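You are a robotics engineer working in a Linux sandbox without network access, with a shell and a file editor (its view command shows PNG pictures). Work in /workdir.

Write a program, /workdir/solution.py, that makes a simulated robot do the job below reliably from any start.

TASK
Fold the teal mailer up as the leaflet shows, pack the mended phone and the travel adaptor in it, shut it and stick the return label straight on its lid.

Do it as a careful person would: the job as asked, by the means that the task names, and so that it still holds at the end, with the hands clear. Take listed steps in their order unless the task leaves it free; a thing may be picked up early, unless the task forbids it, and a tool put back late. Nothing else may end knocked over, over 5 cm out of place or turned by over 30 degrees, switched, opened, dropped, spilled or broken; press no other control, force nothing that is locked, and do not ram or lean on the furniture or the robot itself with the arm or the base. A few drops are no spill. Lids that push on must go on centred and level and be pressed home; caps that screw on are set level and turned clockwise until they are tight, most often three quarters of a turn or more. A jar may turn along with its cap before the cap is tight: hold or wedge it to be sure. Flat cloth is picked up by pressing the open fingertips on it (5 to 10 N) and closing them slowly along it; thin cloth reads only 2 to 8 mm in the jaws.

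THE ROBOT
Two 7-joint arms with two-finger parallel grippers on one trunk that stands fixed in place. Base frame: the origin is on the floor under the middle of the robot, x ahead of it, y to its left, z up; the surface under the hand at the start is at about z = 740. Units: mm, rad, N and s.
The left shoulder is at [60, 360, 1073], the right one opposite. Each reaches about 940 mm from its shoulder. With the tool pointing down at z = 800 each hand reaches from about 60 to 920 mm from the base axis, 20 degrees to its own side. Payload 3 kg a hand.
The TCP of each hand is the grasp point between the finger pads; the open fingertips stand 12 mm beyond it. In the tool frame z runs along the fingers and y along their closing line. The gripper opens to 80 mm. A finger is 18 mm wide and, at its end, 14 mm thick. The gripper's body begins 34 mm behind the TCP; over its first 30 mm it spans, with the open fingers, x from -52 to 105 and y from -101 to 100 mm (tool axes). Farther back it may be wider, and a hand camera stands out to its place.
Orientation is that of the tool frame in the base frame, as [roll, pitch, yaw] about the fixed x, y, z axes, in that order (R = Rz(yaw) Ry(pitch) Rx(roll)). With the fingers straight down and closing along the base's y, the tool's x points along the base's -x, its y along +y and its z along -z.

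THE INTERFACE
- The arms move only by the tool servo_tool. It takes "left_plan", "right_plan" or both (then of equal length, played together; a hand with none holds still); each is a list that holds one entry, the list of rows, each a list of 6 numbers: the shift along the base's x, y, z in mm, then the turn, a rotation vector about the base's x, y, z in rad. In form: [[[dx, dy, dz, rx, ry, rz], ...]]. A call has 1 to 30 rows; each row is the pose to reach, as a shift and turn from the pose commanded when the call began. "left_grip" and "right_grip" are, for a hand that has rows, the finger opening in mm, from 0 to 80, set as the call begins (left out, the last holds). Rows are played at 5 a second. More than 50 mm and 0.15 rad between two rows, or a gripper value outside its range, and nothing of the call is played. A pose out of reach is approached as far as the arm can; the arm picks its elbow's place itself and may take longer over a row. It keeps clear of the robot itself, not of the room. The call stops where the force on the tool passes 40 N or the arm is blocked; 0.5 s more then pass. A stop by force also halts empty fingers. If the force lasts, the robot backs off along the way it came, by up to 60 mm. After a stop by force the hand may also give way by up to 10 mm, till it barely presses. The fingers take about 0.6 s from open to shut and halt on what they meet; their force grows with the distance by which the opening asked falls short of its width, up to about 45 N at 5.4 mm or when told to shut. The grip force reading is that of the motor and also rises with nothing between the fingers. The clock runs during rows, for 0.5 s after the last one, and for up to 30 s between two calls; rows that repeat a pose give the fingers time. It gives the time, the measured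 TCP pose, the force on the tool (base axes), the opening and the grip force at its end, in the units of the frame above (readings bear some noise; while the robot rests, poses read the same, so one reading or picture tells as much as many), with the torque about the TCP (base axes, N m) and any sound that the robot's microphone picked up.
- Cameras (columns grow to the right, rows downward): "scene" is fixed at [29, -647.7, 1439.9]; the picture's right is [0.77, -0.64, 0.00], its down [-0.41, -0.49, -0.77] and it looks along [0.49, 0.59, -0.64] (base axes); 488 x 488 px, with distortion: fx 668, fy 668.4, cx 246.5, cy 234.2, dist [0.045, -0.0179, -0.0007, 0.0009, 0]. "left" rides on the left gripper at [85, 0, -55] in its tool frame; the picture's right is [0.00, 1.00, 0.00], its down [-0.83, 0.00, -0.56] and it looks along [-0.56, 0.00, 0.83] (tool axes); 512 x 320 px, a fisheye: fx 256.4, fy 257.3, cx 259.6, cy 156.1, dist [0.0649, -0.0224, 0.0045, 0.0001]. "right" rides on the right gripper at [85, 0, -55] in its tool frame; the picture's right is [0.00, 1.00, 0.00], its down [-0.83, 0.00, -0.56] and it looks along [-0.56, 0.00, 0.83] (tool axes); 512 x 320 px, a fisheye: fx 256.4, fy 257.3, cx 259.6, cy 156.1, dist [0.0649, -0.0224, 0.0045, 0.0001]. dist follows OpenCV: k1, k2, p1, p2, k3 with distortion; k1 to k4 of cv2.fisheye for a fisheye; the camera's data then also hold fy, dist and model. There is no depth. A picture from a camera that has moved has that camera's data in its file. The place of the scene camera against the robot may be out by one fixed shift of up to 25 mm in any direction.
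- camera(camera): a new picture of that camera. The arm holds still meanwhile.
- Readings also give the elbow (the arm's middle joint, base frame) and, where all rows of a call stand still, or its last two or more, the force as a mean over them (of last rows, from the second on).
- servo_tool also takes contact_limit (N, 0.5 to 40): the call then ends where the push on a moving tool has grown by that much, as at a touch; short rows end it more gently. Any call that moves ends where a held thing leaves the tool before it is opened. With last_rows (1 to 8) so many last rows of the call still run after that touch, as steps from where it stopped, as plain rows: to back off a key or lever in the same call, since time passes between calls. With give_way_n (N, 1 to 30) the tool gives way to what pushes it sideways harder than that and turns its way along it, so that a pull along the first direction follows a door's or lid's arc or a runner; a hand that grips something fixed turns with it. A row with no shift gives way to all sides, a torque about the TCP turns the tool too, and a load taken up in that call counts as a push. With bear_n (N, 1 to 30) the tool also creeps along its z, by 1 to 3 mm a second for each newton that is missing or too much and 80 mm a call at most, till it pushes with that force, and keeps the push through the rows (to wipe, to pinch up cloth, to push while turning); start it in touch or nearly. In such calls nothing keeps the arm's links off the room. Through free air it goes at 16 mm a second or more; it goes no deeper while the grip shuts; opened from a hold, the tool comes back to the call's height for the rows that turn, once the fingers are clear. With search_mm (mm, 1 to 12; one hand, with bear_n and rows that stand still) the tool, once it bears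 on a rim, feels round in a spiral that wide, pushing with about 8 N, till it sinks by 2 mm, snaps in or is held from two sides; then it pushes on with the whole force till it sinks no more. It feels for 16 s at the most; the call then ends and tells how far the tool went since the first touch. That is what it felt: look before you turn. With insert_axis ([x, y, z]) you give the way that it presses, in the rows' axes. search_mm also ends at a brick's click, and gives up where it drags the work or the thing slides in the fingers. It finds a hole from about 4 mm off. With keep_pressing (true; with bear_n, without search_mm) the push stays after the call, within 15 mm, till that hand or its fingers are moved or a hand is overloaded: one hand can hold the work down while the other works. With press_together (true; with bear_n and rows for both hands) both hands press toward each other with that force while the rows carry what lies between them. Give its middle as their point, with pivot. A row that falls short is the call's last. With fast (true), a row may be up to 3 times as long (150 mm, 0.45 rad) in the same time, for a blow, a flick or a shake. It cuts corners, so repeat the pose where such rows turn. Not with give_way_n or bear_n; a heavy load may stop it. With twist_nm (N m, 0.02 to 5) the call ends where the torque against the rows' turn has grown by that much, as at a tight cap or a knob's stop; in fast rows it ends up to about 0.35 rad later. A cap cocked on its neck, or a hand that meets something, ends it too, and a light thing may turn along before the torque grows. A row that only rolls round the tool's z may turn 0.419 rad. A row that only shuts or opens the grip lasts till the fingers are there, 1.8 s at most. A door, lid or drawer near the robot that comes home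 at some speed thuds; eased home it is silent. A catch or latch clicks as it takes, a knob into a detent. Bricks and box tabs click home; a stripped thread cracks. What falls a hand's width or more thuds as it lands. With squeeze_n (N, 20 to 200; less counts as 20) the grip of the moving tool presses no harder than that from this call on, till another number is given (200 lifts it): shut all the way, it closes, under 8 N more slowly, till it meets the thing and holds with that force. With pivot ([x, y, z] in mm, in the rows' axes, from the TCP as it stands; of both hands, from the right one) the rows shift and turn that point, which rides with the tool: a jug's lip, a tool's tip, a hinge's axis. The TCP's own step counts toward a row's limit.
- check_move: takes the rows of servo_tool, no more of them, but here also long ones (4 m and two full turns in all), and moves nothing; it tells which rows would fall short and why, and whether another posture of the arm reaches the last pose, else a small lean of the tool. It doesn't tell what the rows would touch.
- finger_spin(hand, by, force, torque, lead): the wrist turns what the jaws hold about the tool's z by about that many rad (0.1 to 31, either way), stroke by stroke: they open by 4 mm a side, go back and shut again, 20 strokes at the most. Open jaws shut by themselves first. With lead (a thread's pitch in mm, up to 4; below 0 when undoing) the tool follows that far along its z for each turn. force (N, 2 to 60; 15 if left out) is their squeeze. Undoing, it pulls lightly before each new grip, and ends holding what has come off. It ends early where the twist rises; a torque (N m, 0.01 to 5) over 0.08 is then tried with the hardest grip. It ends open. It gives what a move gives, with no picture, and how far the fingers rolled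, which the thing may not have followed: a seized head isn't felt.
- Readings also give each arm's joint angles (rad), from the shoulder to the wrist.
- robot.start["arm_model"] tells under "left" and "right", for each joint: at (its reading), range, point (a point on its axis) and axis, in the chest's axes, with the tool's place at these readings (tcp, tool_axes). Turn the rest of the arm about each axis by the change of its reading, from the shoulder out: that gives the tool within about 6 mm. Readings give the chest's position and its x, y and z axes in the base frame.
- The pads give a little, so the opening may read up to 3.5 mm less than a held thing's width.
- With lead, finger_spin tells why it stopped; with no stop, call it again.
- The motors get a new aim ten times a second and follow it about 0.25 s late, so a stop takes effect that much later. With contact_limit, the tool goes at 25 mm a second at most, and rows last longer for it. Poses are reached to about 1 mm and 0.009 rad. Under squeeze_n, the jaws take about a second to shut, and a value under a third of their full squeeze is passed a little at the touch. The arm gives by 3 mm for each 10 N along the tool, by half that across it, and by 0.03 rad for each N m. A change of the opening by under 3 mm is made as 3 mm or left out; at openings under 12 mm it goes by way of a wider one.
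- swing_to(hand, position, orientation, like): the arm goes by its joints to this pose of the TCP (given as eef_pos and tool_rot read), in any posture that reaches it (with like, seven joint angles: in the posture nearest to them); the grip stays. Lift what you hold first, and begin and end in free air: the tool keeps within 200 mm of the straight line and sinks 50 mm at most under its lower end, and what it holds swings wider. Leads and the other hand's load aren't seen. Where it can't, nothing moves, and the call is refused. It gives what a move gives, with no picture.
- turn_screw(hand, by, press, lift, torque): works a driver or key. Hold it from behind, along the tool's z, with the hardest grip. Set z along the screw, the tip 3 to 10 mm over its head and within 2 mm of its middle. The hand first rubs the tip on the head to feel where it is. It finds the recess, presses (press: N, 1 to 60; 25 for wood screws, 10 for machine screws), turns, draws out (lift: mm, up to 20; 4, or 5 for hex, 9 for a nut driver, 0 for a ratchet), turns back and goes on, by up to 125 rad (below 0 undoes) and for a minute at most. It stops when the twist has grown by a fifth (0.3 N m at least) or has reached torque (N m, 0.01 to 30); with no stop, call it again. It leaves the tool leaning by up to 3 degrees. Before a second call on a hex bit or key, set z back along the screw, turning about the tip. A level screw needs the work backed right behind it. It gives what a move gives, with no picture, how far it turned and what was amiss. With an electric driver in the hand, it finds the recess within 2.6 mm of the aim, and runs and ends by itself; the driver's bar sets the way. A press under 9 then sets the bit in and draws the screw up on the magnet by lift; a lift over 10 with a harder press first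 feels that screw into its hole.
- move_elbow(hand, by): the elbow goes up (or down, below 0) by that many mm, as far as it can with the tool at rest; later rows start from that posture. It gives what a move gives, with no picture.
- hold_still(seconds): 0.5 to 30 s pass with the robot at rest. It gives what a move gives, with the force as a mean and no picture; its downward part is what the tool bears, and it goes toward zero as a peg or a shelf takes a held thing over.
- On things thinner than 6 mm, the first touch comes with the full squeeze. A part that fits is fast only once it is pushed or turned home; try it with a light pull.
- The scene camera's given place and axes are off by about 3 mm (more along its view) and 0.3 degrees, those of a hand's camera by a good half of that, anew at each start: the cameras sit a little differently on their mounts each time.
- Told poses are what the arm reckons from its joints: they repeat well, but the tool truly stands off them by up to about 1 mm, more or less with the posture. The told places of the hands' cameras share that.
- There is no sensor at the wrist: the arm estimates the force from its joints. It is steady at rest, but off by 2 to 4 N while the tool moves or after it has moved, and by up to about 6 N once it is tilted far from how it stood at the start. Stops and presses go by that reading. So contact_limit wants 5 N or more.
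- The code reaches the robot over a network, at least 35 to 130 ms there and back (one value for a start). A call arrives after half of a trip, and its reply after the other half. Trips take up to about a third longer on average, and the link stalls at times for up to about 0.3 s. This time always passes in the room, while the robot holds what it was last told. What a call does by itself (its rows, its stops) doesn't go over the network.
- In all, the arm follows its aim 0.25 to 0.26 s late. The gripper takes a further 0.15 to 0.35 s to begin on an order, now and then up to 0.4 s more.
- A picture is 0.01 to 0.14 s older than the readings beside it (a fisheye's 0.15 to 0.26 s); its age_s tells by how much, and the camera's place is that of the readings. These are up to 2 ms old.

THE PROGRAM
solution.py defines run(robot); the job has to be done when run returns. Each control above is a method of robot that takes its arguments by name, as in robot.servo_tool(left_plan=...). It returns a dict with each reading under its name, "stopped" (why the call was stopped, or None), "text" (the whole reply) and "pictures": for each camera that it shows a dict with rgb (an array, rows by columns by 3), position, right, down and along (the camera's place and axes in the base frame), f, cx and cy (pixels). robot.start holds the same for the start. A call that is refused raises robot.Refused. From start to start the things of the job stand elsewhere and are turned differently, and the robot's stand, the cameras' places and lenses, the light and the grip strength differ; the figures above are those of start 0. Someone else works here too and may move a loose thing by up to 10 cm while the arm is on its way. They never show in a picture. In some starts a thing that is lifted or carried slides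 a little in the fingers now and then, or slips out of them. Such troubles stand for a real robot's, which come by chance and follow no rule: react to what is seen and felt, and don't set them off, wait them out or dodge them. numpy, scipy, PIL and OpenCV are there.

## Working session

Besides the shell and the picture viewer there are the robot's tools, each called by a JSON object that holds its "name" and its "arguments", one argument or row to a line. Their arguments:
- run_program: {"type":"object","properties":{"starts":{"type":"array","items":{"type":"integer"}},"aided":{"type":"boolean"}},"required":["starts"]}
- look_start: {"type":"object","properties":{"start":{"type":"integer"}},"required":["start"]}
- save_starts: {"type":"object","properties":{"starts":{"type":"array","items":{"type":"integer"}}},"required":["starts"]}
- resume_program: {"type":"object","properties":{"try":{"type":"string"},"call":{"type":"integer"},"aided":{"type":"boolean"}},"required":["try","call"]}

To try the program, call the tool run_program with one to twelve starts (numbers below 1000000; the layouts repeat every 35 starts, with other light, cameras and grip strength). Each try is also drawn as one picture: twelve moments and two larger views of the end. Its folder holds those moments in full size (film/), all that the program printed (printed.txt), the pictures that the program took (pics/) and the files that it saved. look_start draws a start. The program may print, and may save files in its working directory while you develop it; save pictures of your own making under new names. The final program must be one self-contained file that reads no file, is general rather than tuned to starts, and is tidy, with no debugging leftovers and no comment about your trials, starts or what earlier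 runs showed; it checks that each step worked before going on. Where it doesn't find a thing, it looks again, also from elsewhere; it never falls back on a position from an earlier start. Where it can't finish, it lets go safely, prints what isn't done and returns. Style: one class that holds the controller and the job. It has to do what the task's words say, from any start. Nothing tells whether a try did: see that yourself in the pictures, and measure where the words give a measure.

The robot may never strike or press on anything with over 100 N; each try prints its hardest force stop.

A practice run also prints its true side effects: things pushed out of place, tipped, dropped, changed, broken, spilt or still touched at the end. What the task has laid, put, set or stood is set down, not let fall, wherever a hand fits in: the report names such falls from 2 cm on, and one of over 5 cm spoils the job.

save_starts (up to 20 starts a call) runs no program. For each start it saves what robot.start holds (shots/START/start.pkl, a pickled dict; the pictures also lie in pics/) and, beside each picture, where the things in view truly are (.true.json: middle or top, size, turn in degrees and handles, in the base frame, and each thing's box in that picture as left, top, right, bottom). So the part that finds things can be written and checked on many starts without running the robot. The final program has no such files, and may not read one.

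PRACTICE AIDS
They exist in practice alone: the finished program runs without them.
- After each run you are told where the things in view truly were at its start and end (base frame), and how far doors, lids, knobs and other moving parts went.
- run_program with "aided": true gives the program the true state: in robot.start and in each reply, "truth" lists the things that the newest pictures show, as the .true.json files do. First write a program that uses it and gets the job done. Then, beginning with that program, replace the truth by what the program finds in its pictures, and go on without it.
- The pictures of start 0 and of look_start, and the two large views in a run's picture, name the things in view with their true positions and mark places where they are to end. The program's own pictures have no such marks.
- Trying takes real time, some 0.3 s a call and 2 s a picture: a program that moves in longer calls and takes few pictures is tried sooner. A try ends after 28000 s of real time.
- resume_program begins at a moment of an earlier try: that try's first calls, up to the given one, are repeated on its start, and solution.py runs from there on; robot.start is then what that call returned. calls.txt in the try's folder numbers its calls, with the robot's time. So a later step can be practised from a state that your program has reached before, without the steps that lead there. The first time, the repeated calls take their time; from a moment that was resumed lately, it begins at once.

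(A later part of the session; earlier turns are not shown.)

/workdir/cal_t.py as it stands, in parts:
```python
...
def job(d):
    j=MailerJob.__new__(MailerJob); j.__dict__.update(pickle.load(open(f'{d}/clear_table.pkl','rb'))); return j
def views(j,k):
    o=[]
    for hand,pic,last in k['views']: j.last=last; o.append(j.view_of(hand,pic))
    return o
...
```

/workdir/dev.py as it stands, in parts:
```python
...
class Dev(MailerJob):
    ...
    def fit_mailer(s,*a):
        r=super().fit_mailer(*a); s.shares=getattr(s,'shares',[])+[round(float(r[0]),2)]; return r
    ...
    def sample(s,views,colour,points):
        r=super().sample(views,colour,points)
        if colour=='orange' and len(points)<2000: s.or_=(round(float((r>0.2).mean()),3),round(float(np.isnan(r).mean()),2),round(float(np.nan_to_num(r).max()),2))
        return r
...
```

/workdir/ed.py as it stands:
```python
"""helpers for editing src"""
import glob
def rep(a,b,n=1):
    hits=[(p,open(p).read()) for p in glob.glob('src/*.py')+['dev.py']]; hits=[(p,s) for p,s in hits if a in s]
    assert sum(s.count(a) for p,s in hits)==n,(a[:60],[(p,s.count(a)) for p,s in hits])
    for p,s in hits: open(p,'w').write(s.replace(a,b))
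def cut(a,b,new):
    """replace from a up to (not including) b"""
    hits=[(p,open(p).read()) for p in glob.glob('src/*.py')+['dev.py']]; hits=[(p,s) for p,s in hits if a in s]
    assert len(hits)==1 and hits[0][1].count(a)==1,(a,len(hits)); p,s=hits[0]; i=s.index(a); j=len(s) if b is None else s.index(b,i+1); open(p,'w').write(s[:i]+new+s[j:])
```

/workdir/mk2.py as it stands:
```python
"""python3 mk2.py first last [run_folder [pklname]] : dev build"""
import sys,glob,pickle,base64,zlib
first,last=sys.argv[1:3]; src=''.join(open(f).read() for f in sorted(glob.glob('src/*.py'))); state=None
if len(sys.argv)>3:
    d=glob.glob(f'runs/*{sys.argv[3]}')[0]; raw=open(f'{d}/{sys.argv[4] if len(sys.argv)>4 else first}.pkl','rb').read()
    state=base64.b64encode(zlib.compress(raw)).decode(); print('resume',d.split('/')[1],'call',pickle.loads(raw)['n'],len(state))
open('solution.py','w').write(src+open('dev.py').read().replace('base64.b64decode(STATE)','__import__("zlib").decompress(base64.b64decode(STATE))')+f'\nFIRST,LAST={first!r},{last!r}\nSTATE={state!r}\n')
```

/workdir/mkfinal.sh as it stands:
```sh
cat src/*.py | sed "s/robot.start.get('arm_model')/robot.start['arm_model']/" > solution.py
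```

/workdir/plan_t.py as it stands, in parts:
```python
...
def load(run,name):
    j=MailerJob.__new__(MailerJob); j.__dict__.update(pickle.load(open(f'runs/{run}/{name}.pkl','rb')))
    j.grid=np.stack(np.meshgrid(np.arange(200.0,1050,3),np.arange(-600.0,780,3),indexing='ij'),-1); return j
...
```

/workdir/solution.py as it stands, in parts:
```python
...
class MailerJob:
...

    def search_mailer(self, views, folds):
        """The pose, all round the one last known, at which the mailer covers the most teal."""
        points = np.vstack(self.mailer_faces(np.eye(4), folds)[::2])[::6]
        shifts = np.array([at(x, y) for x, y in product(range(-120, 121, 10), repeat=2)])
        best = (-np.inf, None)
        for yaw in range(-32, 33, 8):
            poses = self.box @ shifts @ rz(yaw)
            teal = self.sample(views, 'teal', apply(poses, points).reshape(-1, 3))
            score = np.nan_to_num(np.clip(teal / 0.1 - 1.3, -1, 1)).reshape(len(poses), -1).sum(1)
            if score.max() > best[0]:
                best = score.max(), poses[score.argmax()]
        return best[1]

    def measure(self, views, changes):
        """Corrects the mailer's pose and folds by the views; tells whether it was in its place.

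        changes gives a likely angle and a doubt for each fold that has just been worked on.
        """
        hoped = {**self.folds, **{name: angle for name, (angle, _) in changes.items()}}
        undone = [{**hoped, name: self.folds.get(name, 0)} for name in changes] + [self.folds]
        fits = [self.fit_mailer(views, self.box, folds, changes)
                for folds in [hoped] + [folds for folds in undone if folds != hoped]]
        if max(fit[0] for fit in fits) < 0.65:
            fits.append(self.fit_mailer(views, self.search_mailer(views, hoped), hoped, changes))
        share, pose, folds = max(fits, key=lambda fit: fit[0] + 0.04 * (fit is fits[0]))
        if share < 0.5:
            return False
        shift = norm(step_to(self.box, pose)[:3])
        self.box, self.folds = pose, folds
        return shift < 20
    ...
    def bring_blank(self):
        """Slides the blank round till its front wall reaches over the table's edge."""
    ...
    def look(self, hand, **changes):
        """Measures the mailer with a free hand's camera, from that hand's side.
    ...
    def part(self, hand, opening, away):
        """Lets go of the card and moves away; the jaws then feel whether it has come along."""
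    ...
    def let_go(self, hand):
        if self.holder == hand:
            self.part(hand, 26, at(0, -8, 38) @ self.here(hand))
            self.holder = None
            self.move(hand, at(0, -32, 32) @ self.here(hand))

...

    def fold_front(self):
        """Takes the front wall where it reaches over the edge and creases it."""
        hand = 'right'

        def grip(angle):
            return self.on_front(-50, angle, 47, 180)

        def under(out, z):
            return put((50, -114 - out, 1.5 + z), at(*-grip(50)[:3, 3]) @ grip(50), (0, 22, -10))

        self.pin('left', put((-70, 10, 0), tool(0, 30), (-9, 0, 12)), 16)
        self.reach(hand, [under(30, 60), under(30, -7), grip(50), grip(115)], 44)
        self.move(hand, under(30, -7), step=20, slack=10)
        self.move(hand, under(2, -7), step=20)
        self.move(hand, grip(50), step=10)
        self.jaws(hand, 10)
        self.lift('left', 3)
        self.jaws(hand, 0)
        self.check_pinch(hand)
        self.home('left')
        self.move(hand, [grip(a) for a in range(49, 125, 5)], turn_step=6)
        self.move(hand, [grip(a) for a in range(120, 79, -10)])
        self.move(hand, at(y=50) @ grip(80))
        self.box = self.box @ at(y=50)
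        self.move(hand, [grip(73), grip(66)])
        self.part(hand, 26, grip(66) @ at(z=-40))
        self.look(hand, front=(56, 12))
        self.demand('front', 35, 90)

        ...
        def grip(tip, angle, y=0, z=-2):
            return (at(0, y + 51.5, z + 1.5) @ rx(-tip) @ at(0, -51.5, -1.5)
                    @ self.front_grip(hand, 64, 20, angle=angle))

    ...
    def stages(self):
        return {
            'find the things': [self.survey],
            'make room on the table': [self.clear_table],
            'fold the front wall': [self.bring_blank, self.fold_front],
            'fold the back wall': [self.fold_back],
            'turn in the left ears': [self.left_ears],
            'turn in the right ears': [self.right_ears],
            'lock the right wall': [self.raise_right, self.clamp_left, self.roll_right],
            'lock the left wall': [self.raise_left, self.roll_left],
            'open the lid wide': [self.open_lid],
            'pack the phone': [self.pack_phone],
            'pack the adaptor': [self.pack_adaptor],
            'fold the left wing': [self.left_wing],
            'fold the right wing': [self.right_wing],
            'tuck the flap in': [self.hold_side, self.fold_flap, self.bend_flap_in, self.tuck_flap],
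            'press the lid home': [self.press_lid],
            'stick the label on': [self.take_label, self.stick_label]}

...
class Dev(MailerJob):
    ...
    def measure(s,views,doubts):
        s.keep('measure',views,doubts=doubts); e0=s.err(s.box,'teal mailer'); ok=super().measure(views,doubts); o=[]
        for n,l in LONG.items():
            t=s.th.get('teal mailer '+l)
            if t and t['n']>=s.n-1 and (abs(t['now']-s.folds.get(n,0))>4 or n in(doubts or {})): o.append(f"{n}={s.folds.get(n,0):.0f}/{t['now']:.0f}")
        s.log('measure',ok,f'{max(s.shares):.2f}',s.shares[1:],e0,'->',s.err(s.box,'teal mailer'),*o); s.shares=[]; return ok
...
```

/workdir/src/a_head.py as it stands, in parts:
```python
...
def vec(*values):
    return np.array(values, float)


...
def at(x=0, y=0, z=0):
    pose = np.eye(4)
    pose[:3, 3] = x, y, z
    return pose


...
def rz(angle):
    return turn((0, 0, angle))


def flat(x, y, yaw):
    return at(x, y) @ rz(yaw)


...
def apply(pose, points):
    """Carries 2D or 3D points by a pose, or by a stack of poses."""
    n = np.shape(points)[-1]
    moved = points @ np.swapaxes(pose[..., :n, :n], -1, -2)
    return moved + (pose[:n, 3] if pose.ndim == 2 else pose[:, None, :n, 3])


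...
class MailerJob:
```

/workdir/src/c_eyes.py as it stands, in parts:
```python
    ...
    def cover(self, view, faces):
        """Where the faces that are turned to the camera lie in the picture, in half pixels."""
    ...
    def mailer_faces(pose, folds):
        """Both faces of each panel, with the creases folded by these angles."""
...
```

View /workdir/v/a.png

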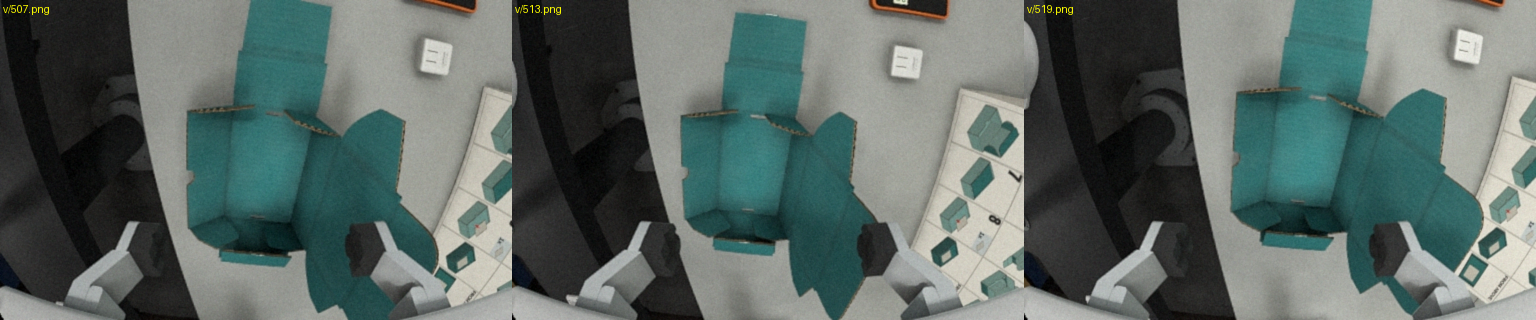

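```bash
cd /workdir && sed -n 1,59p src/c_eyes.py; grep -n "def mailer_faces" -A16 src/c_eyes.py; nproc
```

```text
    # ---------------------------------------------------------------- pictures

    def hand_balls(self, hand, own):
        """Balls (middle and radius) that wrap a hand, and its arm unless it is the viewer's."""
        half = self.last[hand + '_width'] / 2
        balls = [(0, side * (half + y), z, r) for side in (-1, 1)
                 for y, z, r in ((7, 4, 14), (10, -12, 17), (13, -28, 20))]
        balls += [(0, y, z, 35) for y in range(-75, 76, 25) for z in (-60, -95)]
        if not own:
            balls += [(85, 0, -55, 28), (50, 0, -70, 20), (-37, 0, -55, 26),
                      (0, 0, -150, 75), (0, 0, -210, 75)]
        balls = np.array(balls, float)
        balls[:, :3] = apply(self.pose(hand), balls[:, :3])
        arm = self.arm_balls(hand, np.array([self.last[hand + '_joint angles']]))[0]
        return balls if own else np.vstack([balls, raised(arm, 80)])

    def view_of(self, hand, picture):
        """A picture as colour maps, balanced on the grey of the table, with its camera."""
        rgb = np.asarray(picture['rgb'], np.float32)
        grey = (np.ptp(rgb, axis=2) < 0.28 * rgb.max(2)) & (rgb.max(2) > 80)
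        white = np.median(rgb[grey], 0) if grey.sum() > 500 else rgb.mean()
        red, green, blue = np.moveaxis(rgb / white, 2, 0)
        bright = (red + green + blue) / 3
        slope = np.hypot(*np.gradient(np.log(cv2.GaussianBlur(bright, (0, 0), 1.2) + 0.05)))
        camera = at(*picture['position'])
        camera[:3, :3] = np.array([picture[axis] for axis in ('right', 'down', 'along')]).T
        return SimpleNamespace(
            hand=hand, camera=camera, dist=picture['dist'],
            focal=vec(picture['f'], picture['fy']),
            middle=vec(picture['cx'], picture['cy']) - 0.5,
            balls=np.vstack([self.hand_balls(h, h == hand) for h in SIDE]),
            maps={'teal': green - red - 2 * np.maximum(blue - green - 0.03, 0),
                  'orange': red - green, 'dark': 1 - blue, 'bright': bright,
                  'busy': cv2.dilate(slope, np.ones((5, 5), np.uint8))})

    def picture(self, hand):
        return self.view_of(hand, self.robot.camera(camera=hand)['pictures'][hand])

    def project(self, view, points):
        p = apply(inv(view.camera @ self.mount[view.hand]), points)
        r = norm(p[:, :2], axis=1) + 1e-9
        angle = np.arctan2(r, p[:, 2])
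        angle = np.minimum(angle, 1.5)
        bent = angle * np.polyval([*view.dist[::-1], 1], angle ** 2)
        return view.middle + view.focal * p[:, :2] * (bent / r)[:, None]

    def in_sight(self, view, points):
        """Which points lie in the picture and are not hidden by the robot."""
        pixels = self.project(view, points)
        seen = ((pixels > 4) & (pixels < vec(*view.maps['teal'].shape[::-1]) - 5)).all(1)
        rays = points[seen] - view.camera[:3, 3]
        length = norm(rays, axis=1, keepdims=True)
        middles = view.balls[:, :3] - view.camera[:3, 3]
        ahead = rays / length @ middles.T
        nearest = np.clip(ahead, 0, length)
        miss = (middles ** 2).sum(1) - 2 * nearest * ahead + nearest ** 2
        seen[seen] = (miss > view.balls[:, 3] ** 2).all(1)
        return seen

164:    def mailer_faces(pose, folds):
165-        """Both faces of each panel, with the creases folded by these angles."""
166-        poses, faces = {None: pose @ at(z=1.5)}, []
167-        for name, (parent, point, axis, outline) in PANELS.items():
168-            poses[name] = poses[parent] @ at(*point) @ turn(axis * folds.get(name, 0)) @ at(*-point)
169-            faces += [apply(poses[name], raised(outline, 1.5)),
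170-                      apply(poses[name], raised(outline[::-1], -1.5))]
171-        return faces
172-
173-    def find_blank(self, views):
174-        """The pose of the flat blank, wherever it lies, or None."""
175-        mask = np.zeros((601, 601), np.uint8)
176-        for face in self.mailer_faces(at(300, 300), {}):
177-            cv2.fillPoly(mask, [face[:, 1::-1].round().astype(np.int32)], 1)
178-        pattern = 2.0 * mask - cv2.dilate(mask, np.ones((41, 41), np.uint8))
179-        chart = np.clip(self.chart(views, 'teal', 3) / 0.1 - 1.3, -1, 1)
180-        _, pose = self.match(chart, lambda p: map_coordinates(pattern, (p + 300).T, order=0).T,
2
```

```bash
cd /workdir && cat > rc_t.py <<'E'
from cal_t import *
import random
def filled(self, views, folds, S=(0.85,)):
    faces=self.mailer_faces(np.eye(4), folds)[::2]
    points = np.vstack([f.mean(0)+s*(f-f.mean(0)) for f in faces for s in S])[::6*len(S)]
    shifts = np.array([at(x, y) for x, y in product(range(-120, 121, 10), repeat=2)])
    best = (-np.inf, None)
    for yaw in range(-32, 33, 8):
        poses = self.box @ shifts @ rz(yaw)
        teal = self.sample(views, 'teal', apply(poses, points).reshape(-1, 3))
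        score = np.nan_to_num(np.clip(teal / 0.1 - 1.3, -1, 1)).reshape(len(poses), -1).sum(1)
        if score.max() > best[0]:
            best = score.max(), poses[score.argmax()]
    return best[1]
def overlap(self, views, folds):
    faces = [face[::2] for face in self.mailer_faces(np.eye(4), folds)]
    def score(pose):
        return sum(np.clip(view.maps['teal'] / 0.1 - 1.3, -0.5, 1)[self.cover(view, [apply(pose, face) for face in faces])[0][::2, ::2] > 0].sum() for view in views)
    pose = self.box
    for step in (40, 40, 20, 20, 10, 10, 5, 3):
        pose = max((pose @ flat(*vec(*way) * (step, step, step / 3)) for way in product((0, -1, 1), repeat=3)), key=score)
    return pose
fs=['runs/150_start3522/see_%d_measure.pkl'%n for n in (507,513,519)]
random.seed(1); fs+=random.sample(sorted(glob.glob('runs/150_*/see_*_measure.pkl')),40)
def one(a):
    i,f=a; m=pickle.load(open(f,'rb')); j=job(f.rsplit('/',1)[0]); j.mount=m['mount']
    j.folds=m['folds']; V=views(j,m); t=m['truth']['teal mailer']; T=at(*t['centre'][:2],740)@rz(t['yaw']); rng=np.random.default_rng(i)
    j.box=m['box'] if i<3 else T@flat(*rng.uniform(-1,1,3)*(70,70,20))
    hoped={**m['folds'],**{k:v[0] for k,v in m['doubts'].items()}}; o=[]
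    for fn in (MailerJob.search_mailer,filled,overlap):
        t0=time.process_time(); p=fn(j,V,hoped); dt=time.process_time()-t0; s,q,_=j.fit_mailer(V,p,hoped,m['doubts']); o+=[norm((inv(T)@p)[:2,3]),s*100,norm((inv(T)@q)[:2,3]),dt]
    return m['step'],np.array(o)
R=Pool(2).map(one,list(enumerate(fs)))
for s,o in R: print(f'{s:12}',o.round().astype(int))
O=np.array([o for _,o in R]); print(((O[:,1::4]>50)&(O[:,2::4]<6)).mean(0)*100,O[:,3::4].mean(0))
E
time python3 rc_t.py
```

```text
roll_right   [49 14 43  2  4 91  3  3 11 91  2  1]
roll_right   [113   8 114   3   4  88   1   3  13  87   2   1]
roll_right   [101   6 102   3   4  91   2   3  10  89   1   1]
roll_left    [17 12 17  3  8 94  2  4 11 42  9  1]
bring_blank  [19  6 20  2  2 88  2  3  2 89  2  1]
stick_label  [ 4 94  2  3  4 94  2  3  3 93  2  1]
left_ears    [47  9 46  2 40 12 40  3  3 94  1  1]
right_ears   [66  5 66  3 69  3 69  3  2 97  2  1]
raise_right  [111   5 111   3  91  12  91   3   3  95   1   1]
right_wing   [104  11 104   3 104  11 104   3 101  18  97   1]
roll_left    [75 13 74  2  6 93  2  3  2 94  2  1]
bring_blank  [38 12 38  4 35 16 35  4  3 95  1  1]
left_wing    [118  16 120   3   4  83   1   2   4  89   2   0]
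bring_blank  [34 12 33  2 18 41 14  2  3 94  1  1]
raise_right  [93  3 92  3 93  7 93  3  3 93  1  1]
right_wing   [ 7 93  1  3  7 93  1  3  4 92  2  1]
roll_right   [46 13 45  3  4 88  1  3 11 89  1  1]
bring_blank  [17 53  5  4  6 74  3  4  1 67  1  1]
right_ears   [62  6 63  2 70  4 71  2  3 97  1  0]
right_ears   [77  6 77  2 63  8 61  3  2 92  1  1]
raise_left   [108   9 108   3  86  12  85   3   7  87   2   1]
tuck_flap    [23 39 17  3 14 68  3  3  5 68  3  1]
right_wing   [137  23 137   3 137  12 139   3   4  91   2   1]
hold_side    [ 6 85  2  3  6 85  2  3  2 91  1  1]
hold_side    [19 24 16  3 10 90  1  3  3 91  1  1]
bring_blank  [43 11 41  3 22 30 21  4 74  9 73  1]
bring_blank  [48  4 49  4  4 75  2  4  3 74  2  1]
bring_blank  [64  7 62  3 64  7 62  4  1 89  0  1]
bring_blank  [18 19 16  3 40  7 37  3  2 84  1  1]
roll_right   [57 17 53  3 54  5 55  2  2 94  2  1]
clamp_left   [71  6 71  3 57  9 57  3  2 91  2  1]
bring_blank  [81  4 79  3 74  5 71  3  2 96  1  1]
right_wing   [ 6 91  1  3  6 91  1  3  4 90  1  1]
fold_front   [19 99  1  3  5 99  1  3  2 99  1  1]
pack_adaptor [136   5 135   3 136   5 134   3   2  84   1   0]
hold_side    [13 84  2  2 13 84  2  3  4 91  2  1]
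press_lid    [ 3 94  1  3  3 94  1  3  2 93  1  1]
fold_front   [19 96  0  2  1 97  0  3  3 97  0  1]
fold_back    [34 18 30  3 64  6 62  3  1 95  2  1]
pack_phone   [107   9 105   3 131   5 132   3   1  80   2   1]
right_ears   [69  5 70  3 64  6 63  3  3 96  1  1]
stick_label  [ 3 93  1  3  3 93  1  3  2 93  1  1]
open_lid     [55 10 57  3 78  6 77  3  3 83  2  1]
[23.3 48.8 93. ] [2.9 3.  0.8]
real	2m53.238s
user	5m2.475s
sys	0m27.478s
```

```bash
cd /workdir && cat > /tmp/e.py <<'E'
exec(open('ed.py').read())
cut('''    def search_mailer(self, views, folds):''','''    def measure(''','''    def search_mailer(self, views, folds):
        """Steps from the pose last known to the one at which the mailer covers the most teal."""
        faces = [face[::2] for face in self.mailer_faces(np.eye(4), folds)]
        teals = [np.clip(view.maps['teal'] / 0.1 - 1.3, -0.5, 1) for view in views]

        def covered(pose):
            masks = [self.cover(view, [apply(pose, face) for face in faces])[0] for view in views]
            return sum((teal * mask[::2, ::2]).sum() for teal, mask in zip(teals, masks))

        pose = self.box
        for step in (40, 40, 40, 20, 20, 10, 10, 5, 3):
            pose = max((pose @ flat(step * x, step * y, step * yaw / 3)
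                        for x, y, yaw in product((0, -1, 1), repeat=3)), key=covered)
        return pose

''')
rep('''    def fold_front(self):
        """Takes''','''    def crease_front(self):
        """Takes''')
rep('''        self.part(hand, 26, grip(66) @ at(z=-40))
        self.look(hand, front=(56, 12))
''','''        self.holder = hand
        self.part(hand, 26, grip(66) @ at(z=-40))
        self.holder = None

    def fold_front(self):
        if not self.holder and self.folds.get('front', 0) < 35:
            self.bring_blank()
            self.crease_front()
        self.let_go('right')
        self.look('right', front=(56, 12))
''')
rep("[self.bring_blank, self.fold_front]","[self.fold_front]")
E
python3 /tmp/e.py; cp -r src src_bak4; sh mkfinal.sh; awk 'length>100' solution.py; python3 -c "import solution"; python3 -m pyflakes solution.py 2>&1 | head; python3 mk2.py survey stick_label
```

```text
python3.13: No module named pyflakes
```

{"name": "run_program", "arguments": {
  "starts": [4201,4203,4208,4210,4214,4217,4219,4222,4223,4228,4230,4234],
  "aided": true
}}

```text
start 4201: the program ran to its end; ended at 983 s after 638 calls; force stops 3, the hardest at 53 N; side effects: none; picture: runs/158_start4201/film.png
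truly, at the start (base frame, mm): teal mailer middle [680.0, 85.0, 741.0], turned 14.0 degrees; mended phone middle [718.0, 457.0, 748.0], turned 59.0 degrees; teal mailer inside top [679.0, 89.0, 743.0], turned 14.0 degrees; travel adaptor middle [578.0, 438.0, 751.0], turned 134.0 degrees; return label middle [664.0, -221.0, 815.0], turned -106.0 degrees; label feeder middle [713.0, -235.0, 777.0], turned -106.0 degrees; teal mailer left front ear middle [596.0, -21.0, 741.0], turned to -0.0 degrees (shut 90.0, open 0.0); teal mailer front wall middle [701.0, 5.0, 741.0], turned to 0.0 degrees (shut 90.0, open 0.0); teal mailer left outer wall middle [564.0, 55.0, 741.0], turned to -0.0 degrees (shut 90.0, open 0.0); teal mailer left wall top middle [530.0, 46.0, 741.0], turned to -0.0 degrees (shut 90.0, open 0.0); teal mailer right front ear middle [804.0, 33.0, 741.0], turned to -0.0 degrees (shut 90.0, open 0.0); teal mailer left inner wall middle [497.0, 38.0, 741.0], turned to -0.0 degrees (shut 90.0, open 0.0); teal mailer tuck flap middle [620.0, 319.0, 741.0], turned to -0.0 degrees (shut 90.0, open 0.0); teal mailer left lid wing middle [542.0, 219.0, 741.0], turned to 0.0 degrees (shut 90.0, open 0.0); teal mailer left back ear middle [556.0, 137.0, 741.0], turned to 0.0 degrees (shut 90.0, open 0.0); teal mailer right outer wall middle [796.0, 115.0, 741.0], turned to -0.0 degrees (shut 90.0, open 0.0)
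truly, at the end (base frame, mm): teal mailer middle [569.0, 198.0, 790.0], turned -84.0 degrees; teal mailer inside top [571.0, 198.0, 787.0], turned -84.0 degrees; return label middle [664.0, -221.0, 815.0], turned -106.0 degrees; teal mailer front wall middle [584.0, 200.0, 849.0], turned to 89.2 degrees (shut 90.0, open 0.0); teal mailer left outer wall middle [591.0, 289.0, 799.0], turned to 89.6 degrees (shut 90.0, open 0.0); teal mailer right inner wall middle [608.0, 120.0, 800.0], turned to 90.0 degrees (shut 90.0, open 0.0); teal mailer right outer wall middle [608.0, 113.0, 799.0], turned to 89.6 degrees (shut 90.0, open 0.0); teal mailer back wall middle [614.0, 203.0, 750.0], turned to 89.3 degrees (shut 90.0, open 0.0); label feeder middle [713.0, -235.0, 777.0], turned -106.0 degrees; teal mailer left lid wing middle [688.0, 287.0, 775.0], turned to 91.3 degrees (shut 90.0, open 0.0); teal mailer lid middle [693.0, 210.0, 752.0], turned to -21.9 degrees (shut 90.0, open 0.0); teal mailer right lid wing middle [703.0, 111.0, 752.0], turned to -1.1 degrees (shut 90.0, open 0.0); laptop disk middle [618.0, -525.0, 797.0], turned 0.0 degrees; teal mailer tuck flap middle [770.0, 218.0, 744.0], turned to 0.7 degrees (shut 90.0, open 0.0); drive stand middle [618.0, -525.0, 754.0], turned 0.0 degrees
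truly, parts that move: teal mailer left front ear turns from 90 (shut) to 0 (open) degrees: -0 at the start, -0 to 149.9 on the way, 89.4 at the end; teal mailer front wall turns from 90 (shut) to 0 (open) degrees: 0 at the start, 0 to 122.5 on the way, 89.2 at the end; teal mailer left outer wall turns from 90 (shut) to 0 (open) degrees: -0 at the start, -0 to 90.4 on the way, 89.6 at the end; teal mailer left wall top turns from 90 (shut) to 0 (open) degrees: -0 at the start, -0 to 99.5 on the way, 90.6 at the end; teal mailer right front ear turns from 90 (shut) to 0 (open) degrees: -0 at the start, -0.1 to 137.2 on the way, 89.5 at the end; teal mailer left inner wall turns from 90 (shut) to 0 (open) degrees: -0 at the start, -0.1 to 108.1 on the way, 88.7 at the end; teal mailer tuck flap turns from 90 (shut) to 0 (open) degrees: -0 at the start, -0 to 0.7 on the way, 0.7 at the end; teal mailer left lid wing turns from 90 (shut) to 0 (open) degrees: 0 at the start, -13.7 to 172 on the way, 91.3 at the end
Trouble while trying to fold the right wing: stopped in row 3 (left hand): the force on the tool passed its limit at 40 N (the readings are from after the stop); the commanded pose is now the measured one
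Trouble while trying to fold the right wing: the mailer does not look as it should
Trouble while trying to fold the right wing: the mailer does not look as it should
Not done: fold the right wing, tuck the flap in, press the lid home, stick the label on

start 4203: the program ran to its end; ended at 1371 s after 893 calls; force stops 2, the hardest at 57 N; side effects: none; picture: runs/158_start4203/film.png
truly, at the start (base frame, mm): teal mailer middle [554.0, -29.0, 741.0], turned -59.0 degrees; mended phone middle [822.0, 317.0, 748.0], turned 156.0 degrees; teal mailer inside top [557.0, -27.0, 743.0], turned -59.0 degrees; travel adaptor middle [475.0, 297.0, 751.0], turned -22.0 degrees; return label middle [673.0, -296.0, 815.0], turned -97.0 degrees; teal mailer left lid wing middle [643.0, 141.0, 741.0], turned to 0.0 degrees (shut 90.0, open 0.0); teal mailer left back ear middle [569.0, 105.0, 741.0], turned to 0.0 degrees (shut 90.0, open 0.0); teal mailer left inner wall middle [457.0, 133.0, 741.0], turned to -0.0 degrees (shut 90.0, open 0.0); teal mailer right front ear middle [539.0, -164.0, 741.0], turned to -0.0 degrees (shut 90.0, open 0.0); teal mailer left wall top middle [474.0, 103.0, 741.0], turned to -0.0 degrees (shut 90.0, open 0.0); teal mailer front wall middle [483.0, -72.0, 741.0], turned to 0.0 degrees (shut 90.0, open 0.0); teal mailer right outer wall middle [616.0, -132.0, 741.0], turned to -0.0 degrees (shut 90.0, open 0.0); teal mailer left outer wall middle [492.0, 74.0, 741.0], turned to -0.0 degrees (shut 90.0, open 0.0); teal mailer right wall top middle [633.0, -162.0, 741.0], turned to -0.0 degrees (shut 90.0, open 0.0); teal mailer tuck flap middle [762.0, 95.0, 741.0], turned to -0.0 degrees (shut 90.0, open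 0.0); teal mailer lid middle [695.0, 55.0, 741.0], turned to -0.0 degrees (shut 90.0, open 0.0)
truly, at the end (base frame, mm): teal mailer middle [530.0, 73.0, 741.0], turned -92.0 degrees; return label middle [529.0, 54.0, 804.0], turned -92.0 degrees; teal mailer left wall top middle [533.0, 158.0, 805.0], turned to 90.1 degrees (shut 90.0, open 0.0); teal mailer left outer wall middle [533.0, 162.0, 773.0], turned to 89.6 degrees (shut 90.0, open 0.0); teal mailer left lid wing middle [535.0, 149.0, 779.0], turned to 91.5 degrees (shut 90.0, open 0.0); teal mailer left inner wall middle [533.0, 155.0, 774.0], turned to 89.2 degrees (shut 90.0, open 0.0); label feeder middle [723.0, -301.0, 777.0], turned -97.0 degrees; teal mailer right wall top middle [527.0, -12.0, 805.0], turned to 89.6 degrees (shut 90.0, open 0.0); teal mailer lid middle [530.0, 73.0, 802.0], turned to 91.5 degrees (shut 90.0, open 0.0); teal mailer right outer wall middle [527.0, -15.0, 773.0], turned to 89.6 degrees (shut 90.0, open 0.0); teal mailer right inner wall middle [527.0, -8.0, 774.0], turned to 89.7 degrees (shut 90.0, open 0.0); teal mailer right lid wing middle [529.0, -4.0, 779.0], turned to 90.0 degrees (shut 90.0, open 0.0); teal mailer back wall middle [581.0, 71.0, 773.0], turned to 91.2 degrees (shut 90.0, open 0.0); teal mailer front wall middle [478.0, 75.0, 773.0], turned to 89.2 degrees (shut 90.0, open 0.0); teal mailer tuck flap middle [481.0, 75.0, 772.0], turned to 88.1 degrees (shut 90.0, open 0.0); laptop disk middle [568.0, -575.0, 797.0], turned 0.0 degrees
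truly, parts that move: teal mailer left lid wing turns from 90 (shut) to 0 (open) degrees: 0 at the start, -14 to 172 on the way, 91.5 at the end; teal mailer left back ear turns from 90 (shut) to 0 (open) degrees: 0 at the start, 0 to 144.6 on the way, 89.4 at the end; teal mailer left inner wall turns from 90 (shut) to 0 (open) degrees: -0 at the start, -0 to 111.2 on the way, 89.2 at the end; teal mailer right front ear turns from 90 (shut) to 0 (open) degrees: -0 at the start, -0.4 to 136.8 on the way, 89.4 at the end; teal mailer left wall top turns from 90 (shut) to 0 (open) degrees: -0 at the start, -0 to 99.4 on the way, 90.1 at the end; teal mailer front wall turns from 90 (shut) to 0 (open) degrees: 0 at the start, -0.8 to 123.3 on the way, 89.2 at the end; teal mailer right outer wall turns from 90 (shut) to 0 (open) degrees: -0 at the start, -1.9 to 90.4 on the way, 89.6 at the end; teal mailer left outer wall turns from 90 (shut) to 0 (open) degrees: -0 at the start, -0.1 to 90.4 on the way, 89.6 at the end
Trouble while trying to pack the adaptor: a pose is out of reach
The mailer is folded, packed, shut and labelled.

start 4208: the program ran to its end; ended at 1278 s after 801 calls; force stops 1, the hardest at 40 N; side effects: none; picture: runs/158_start4208/film.png
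truly, at the start (base frame, mm): teal mailer middle [571.0, -22.0, 741.0], turned -53.0 degrees; mended phone middle [704.0, 385.0, 748.0], turned 152.0 degrees; teal mailer inside top [574.0, -19.0, 743.0], turned -53.0 degrees; travel adaptor middle [498.0, 217.0, 751.0], turned -85.0 degrees; return label middle [687.0, -243.0, 815.0], turned -118.0 degrees; teal mailer right front ear middle [569.0, -157.0, 741.0], turned to -0.0 degrees (shut 90.0, open 0.0); teal mailer right outer wall middle [642.0, -118.0, 741.0], turned to -0.0 degrees (shut 90.0, open 0.0); teal mailer right wall top middle [663.0, -146.0, 741.0], turned to -0.0 degrees (shut 90.0, open 0.0); teal mailer right inner wall middle [683.0, -173.0, 741.0], turned to -0.0 degrees (shut 90.0, open 0.0); label feeder middle [732.0, -267.0, 777.0], turned -118.0 degrees; teal mailer front wall middle [504.0, -71.0, 741.0], turned to 0.0 degrees (shut 90.0, open 0.0); teal mailer right back ear middle [700.0, -59.0, 741.0], turned to 0.0 degrees (shut 90.0, open 0.0); teal mailer back wall middle [638.0, 28.0, 741.0], turned to -0.0 degrees (shut 90.0, open 0.0); teal mailer left inner wall middle [458.0, 130.0, 741.0], turned to -0.0 degrees (shut 90.0, open 0.0); teal mailer left wall top middle [479.0, 103.0, 741.0], turned to -0.0 degrees (shut 90.0, open 0.0); teal mailer right lid wing middle [762.0, -4.0, 741.0], turned to 0.0 degrees (shut 90.0, open 0.0)
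truly, at the end (base frame, mm): teal mailer middle [531.0, 75.0, 741.0], turned -91.0 degrees; return label middle [529.0, 57.0, 804.0], turned -91.0 degrees; teal mailer left wall top middle [532.0, 161.0, 805.0], turned to 89.3 degrees (shut 90.0, open 0.0); teal mailer left outer wall middle [532.0, 164.0, 773.0], turned to 89.6 degrees (shut 90.0, open 0.0); teal mailer left lid wing middle [533.0, 152.0, 779.0], turned to 90.4 degrees (shut 90.0, open 0.0); teal mailer left inner wall middle [532.0, 157.0, 774.0], turned to 90.1 degrees (shut 90.0, open 0.0); label feeder middle [732.0, -267.0, 777.0], turned -118.0 degrees; teal mailer right wall top middle [530.0, -10.0, 805.0], turned to 90.0 degrees (shut 90.0, open 0.0); teal mailer lid middle [531.0, 75.0, 802.0], turned to 91.5 degrees (shut 90.0, open 0.0); teal mailer right outer wall middle [530.0, -13.0, 773.0], turned to 89.6 degrees (shut 90.0, open 0.0); teal mailer right inner wall middle [530.0, -6.0, 774.0], turned to 89.3 degrees (shut 90.0, open 0.0); teal mailer right lid wing middle [532.0, -2.0, 779.0], turned to 90.0 degrees (shut 90.0, open 0.0); teal mailer back wall middle [582.0, 75.0, 773.0], turned to 91.2 degrees (shut 90.0, open 0.0); teal mailer front wall middle [479.0, 76.0, 773.0], turned to 89.2 degrees (shut 90.0, open 0.0); teal mailer tuck flap middle [482.0, 76.0, 772.0], turned to 88.1 degrees (shut 90.0, open 0.0); laptop disk middle [568.0, -575.0, 797.0], turned 0.0 degrees
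truly, parts that move: teal mailer right front ear turns from 90 (shut) to 0 (open) degrees: -0 at the start, -0.3 to 138 on the way, 89.4 at the end; teal mailer right outer wall turns from 90 (shut) to 0 (open) degrees: -0 at the start, -1.5 to 90.4 on the way, 89.6 at the end; teal mailer right wall top turns from 90 (shut) to 0 (open) degrees: -0 at the start, -0 to 99.3 on the way, 90 at the end; teal mailer right inner wall turns from 90 (shut) to 0 (open) degrees: -0 at the start, -0 to 109.7 on the way, 89.3 at the end; teal mailer front wall turns from 90 (shut) to 0 (open) degrees: 0 at the start, 0 to 122.9 on the way, 89.2 at the end; teal mailer right back ear turns from 90 (shut) to 0 (open) degrees: 0 at the start, -0.4 to 143 on the way, 89.5 at the end; teal mailer back wall turns from 90 (shut) to 0 (open) degrees: -0 at the start, -0 to 136.9 on the way, 91.2 at the end; teal mailer left inner wall turns from 90 (shut) to 0 (open) degrees: -0 at the start, -0 to 109.7 on the way, 90.1 at the end
The mailer is folded, packed, shut and labelled.

start 4210: the program ran to its end; ended at 1229 s after 787 calls; force stops 2, the hardest at 50 N; side effects: none; picture: runs/158_start4210/film.png
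truly, at the start (base frame, mm): teal mailer middle [530.0, 9.0, 741.0], turned -102.0 degrees; mended phone middle [539.0, 325.0, 748.0], turned -82.0 degrees; teal mailer inside top [534.0, 8.0, 743.0], turned -102.0 degrees; travel adaptor middle [681.0, 165.0, 751.0], turned -20.0 degrees; return label middle [452.0, -420.0, 815.0], turned -63.0 degrees; teal mailer right inner wall middle [489.0, -176.0, 741.0], turned to -0.0 degrees (shut 90.0, open 0.0); teal mailer right wall top middle [497.0, -143.0, 741.0], turned to -0.0 degrees (shut 90.0, open 0.0); teal mailer right outer wall middle [504.0, -109.0, 741.0], turned to -0.0 degrees (shut 90.0, open 0.0); teal mailer right back ear middle [587.0, -114.0, 741.0], turned to 0.0 degrees (shut 90.0, open 0.0); label feeder middle [498.0, -397.0, 777.0], turned -63.0 degrees; teal mailer right front ear middle [427.0, -79.0, 741.0], turned to -0.0 degrees (shut 90.0, open 0.0); teal mailer right lid wing middle [669.0, -124.0, 741.0], turned to 0.0 degrees (shut 90.0, open 0.0); teal mailer left inner wall middle [570.0, 193.0, 741.0], turned to -0.0 degrees (shut 90.0, open 0.0); teal mailer left wall top middle [563.0, 160.0, 741.0], turned to -0.0 degrees (shut 90.0, open 0.0); teal mailer back wall middle [611.0, -9.0, 741.0], turned to -0.0 degrees (shut 90.0, open 0.0); teal mailer left outer wall middle [556.0, 126.0, 741.0], turned to -0.0 degrees (shut 90.0, open 0.0)
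truly, at the end (base frame, mm): teal mailer middle [530.0, 74.0, 741.0], turned -92.0 degrees; return label middle [529.0, 55.0, 804.0], turned -92.0 degrees; label feeder middle [498.0, -397.0, 777.0], turned -63.0 degrees; teal mailer left wall top middle [532.0, 160.0, 805.0], turned to 89.7 degrees (shut 90.0, open 0.0); teal mailer left outer wall middle [532.0, 163.0, 773.0], turned to 89.6 degrees (shut 90.0, open 0.0); teal mailer left lid wing middle [533.0, 151.0, 779.0], turned to 91.1 degrees (shut 90.0, open 0.0); teal mailer left inner wall middle [532.0, 156.0, 774.0], turned to 89.7 degrees (shut 90.0, open 0.0); teal mailer right wall top middle [527.0, -11.0, 805.0], turned to 89.6 degrees (shut 90.0, open 0.0); teal mailer lid middle [530.0, 74.0, 802.0], turned to 91.5 degrees (shut 90.0, open 0.0); teal mailer right outer wall middle [527.0, -14.0, 773.0], turned to 89.6 degrees (shut 90.0, open 0.0); teal mailer right inner wall middle [527.0, -7.0, 774.0], turned to 89.7 degrees (shut 90.0, open 0.0); teal mailer right lid wing middle [529.0, -3.0, 779.0], turned to 90.0 degrees (shut 90.0, open 0.0); teal mailer back wall middle [581.0, 73.0, 773.0], turned to 91.2 degrees (shut 90.0, open 0.0); teal mailer front wall middle [478.0, 76.0, 773.0], turned to 89.2 degrees (shut 90.0, open 0.0); teal mailer tuck flap middle [481.0, 76.0, 772.0], turned to 88.1 degrees (shut 90.0, open 0.0)
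truly, parts that move: teal mailer right inner wall turns from 90 (shut) to 0 (open) degrees: -0 at the start, -0.2 to 111.4 on the way, 89.7 at the end; teal mailer right wall top turns from 90 (shut) to 0 (open) degrees: -0 at the start, -0.2 to 90 on the way, 89.6 at the end; teal mailer right outer wall turns from 90 (shut) to 0 (open) degrees: -0 at the start, -1.9 to 90.1 on the way, 89.6 at the end; teal mailer right back ear turns from 90 (shut) to 0 (open) degrees: 0 at the start, -0.9 to 143.6 on the way, 89.5 at the end; teal mailer right front ear turns from 90 (shut) to 0 (open) degrees: -0 at the start, -0.7 to 136.2 on the way, 89.4 at the end; teal mailer right lid wing turns from 90 (shut) to 0 (open) degrees: 0 at the start, -14 to 172 on the way, 90 at the end; teal mailer left inner wall turns from 90 (shut) to 0 (open) degrees: -0 at the start, -0 to 109.7 on the way, 89.7 at the end; teal mailer left wall top turns from 90 (shut) to 0 (open) degrees: -0 at the start, -0 to 99.3 on the way, 89.7 at the end
The mailer is folded, packed, shut and labelled.

start 4214: the program ran to its end; ended at 1256 s after 814 calls; force stops 2, the hardest at 56 N; side effects: none; picture: runs/158_start4214/film.png
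truly, at the start (base frame, mm): teal mailer middle [702.0, -112.0, 741.0], turned 49.0 degrees; mended phone middle [635.0, 222.0, 748.0], turned -47.0 degrees; teal mailer inside top [699.0, -110.0, 743.0], turned 49.0 degrees; travel adaptor middle [767.0, 232.0, 751.0], turned 158.0 degrees; return label middle [458.0, -390.0, 815.0], turned -90.0 degrees; label feeder middle [509.0, -390.0, 777.0], turned -90.0 degrees; teal mailer right lid wing middle [643.0, 71.0, 741.0], turned to 0.0 degrees (shut 90.0, open 0.0); teal mailer left inner wall middle [578.0, -255.0, 741.0], turned to -0.0 degrees (shut 90.0, open 0.0); teal mailer left wall top middle [600.0, -229.0, 741.0], turned to -0.0 degrees (shut 90.0, open 0.0); teal mailer left front ear middle [693.0, -247.0, 741.0], turned to -0.0 degrees (shut 90.0, open 0.0); teal mailer tuck flap middle [519.0, 46.0, 741.0], turned to -0.0 degrees (shut 90.0, open 0.0); teal mailer right back ear middle [711.0, 22.0, 741.0], turned to 0.0 degrees (shut 90.0, open 0.0); teal mailer left outer wall middle [623.0, -203.0, 741.0], turned to -0.0 degrees (shut 90.0, open 0.0); laptop disk middle [568.0, -625.0, 797.0], turned 0.0 degrees; teal mailer lid middle [578.0, -4.0, 741.0], turned to -0.0 degrees (shut 90.0, open 0.0); teal mailer left back ear middle [570.0, -140.0, 741.0], turned to 0.0 degrees (shut 90.0, open 0.0)
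truly, at the end (base frame, mm): teal mailer middle [528.0, 71.0, 741.0], turned -92.0 degrees; return label middle [527.0, 52.0, 804.0], turned -91.0 degrees; label feeder middle [508.0, -390.0, 777.0], turned -90.0 degrees; teal mailer left wall top middle [531.0, 156.0, 804.0], turned to 91.6 degrees (shut 90.0, open 0.0); teal mailer left outer wall middle [531.0, 159.0, 773.0], turned to 89.6 degrees (shut 90.0, open 0.0); teal mailer left lid wing middle [532.0, 147.0, 779.0], turned to 91.1 degrees (shut 90.0, open 0.0); teal mailer left inner wall middle [531.0, 152.0, 774.0], turned to 87.8 degrees (shut 90.0, open 0.0); teal mailer left front ear middle [502.0, 157.0, 772.0], turned to 89.4 degrees (shut 90.0, open 0.0); teal mailer right wall top middle [526.0, -14.0, 805.0], turned to 89.6 degrees (shut 90.0, open 0.0); teal mailer lid middle [529.0, 71.0, 802.0], turned to 91.5 degrees (shut 90.0, open 0.0); teal mailer right outer wall middle [526.0, -18.0, 773.0], turned to 89.6 degrees (shut 90.0, open 0.0); teal mailer right inner wall middle [526.0, -10.0, 774.0], turned to 89.7 degrees (shut 90.0, open 0.0); teal mailer right lid wing middle [528.0, -6.0, 779.0], turned to 90.0 degrees (shut 90.0, open 0.0); teal mailer back wall middle [579.0, 70.0, 773.0], turned to 91.2 degrees (shut 90.0, open 0.0); teal mailer front wall middle [477.0, 72.0, 773.0], turned to 89.2 degrees (shut 90.0, open 0.0); teal mailer tuck flap middle [480.0, 72.0, 772.0], turned to 88.1 degrees (shut 90.0, open 0.0)
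truly, parts that move: teal mailer right lid wing turns from 90 (shut) to 0 (open) degrees: 0 at the start, -14.7 to 172 on the way, 90 at the end; teal mailer left inner wall turns from 90 (shut) to 0 (open) degrees: -0 at the start, -0 to 109.7 on the way, 87.8 at the end; teal mailer left wall top turns from 90 (shut) to 0 (open) degrees: -0 at the start, -0 to 99.5 on the way, 91.6 at the end; teal mailer left front ear turns from 90 (shut) to 0 (open) degrees: -0 at the start, -0.4 to 146.9 on the way, 89.4 at the end; teal mailer tuck flap turns from 90 (shut) to 0 (open) degrees: -0 at the start, -0 to 129.8 on the way, 88.1 at the end; teal mailer right back ear turns from 90 (shut) to 0 (open) degrees: 0 at the start, -1.3 to 142.7 on the way, 89.5 at the end; teal mailer left outer wall turns from 90 (shut) to 0 (open) degrees: -0 at the start, -0 to 90.4 on the way, 89.6 at the end; teal mailer lid turns from 90 (shut) to 0 (open) degrees: -0 at the start, -66.3 to 91.5 on the way, 91.5 at the end
The mailer is folded, packed, shut and labelled.

start 4217: the program ran to its end; ended at 1276 s after 832 calls; force stops 2, the hardest at 57 N; side effects: none; picture: runs/158_start4217/film.png
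truly, at the start (base frame, mm): teal mailer middle [639.0, 68.0, 741.0], turned -34.0 degrees; mended phone middle [595.0, 367.0, 748.0], turned 40.0 degrees; teal mailer inside top [641.0, 71.0, 743.0], turned -34.0 degrees; travel adaptor middle [694.0, 434.0, 751.0], turned -179.0 degrees; return label middle [475.0, -165.0, 815.0], turned -80.0 degrees; label feeder middle [525.0, -155.0, 777.0], turned -80.0 degrees; teal mailer right front ear middle [683.0, -59.0, 741.0], turned to -0.0 degrees (shut 90.0, open 0.0); teal mailer front wall middle [593.0, -1.0, 741.0], turned to 0.0 degrees (shut 90.0, open 0.0); teal mailer left lid wing middle [647.0, 260.0, 741.0], turned to 0.0 degrees (shut 90.0, open 0.0); teal mailer right outer wall middle [739.0, 1.0, 741.0], turned to -0.0 degrees (shut 90.0, open 0.0); teal mailer right wall top middle [768.0, -18.0, 741.0], turned to -0.0 degrees (shut 90.0, open 0.0); teal mailer right inner wall middle [796.0, -37.0, 741.0], turned to -0.0 degrees (shut 90.0, open 0.0); teal mailer left back ear middle [595.0, 196.0, 741.0], turned to 0.0 degrees (shut 90.0, open 0.0); teal mailer left inner wall middle [482.0, 173.0, 741.0], turned to -0.0 degrees (shut 90.0, open 0.0); teal mailer left front ear middle [504.0, 60.0, 741.0], turned to -0.0 degrees (shut 90.0, open 0.0); teal mailer left wall top middle [510.0, 154.0, 741.0], turned to -0.0 degrees (shut 90.0, open 0.0)
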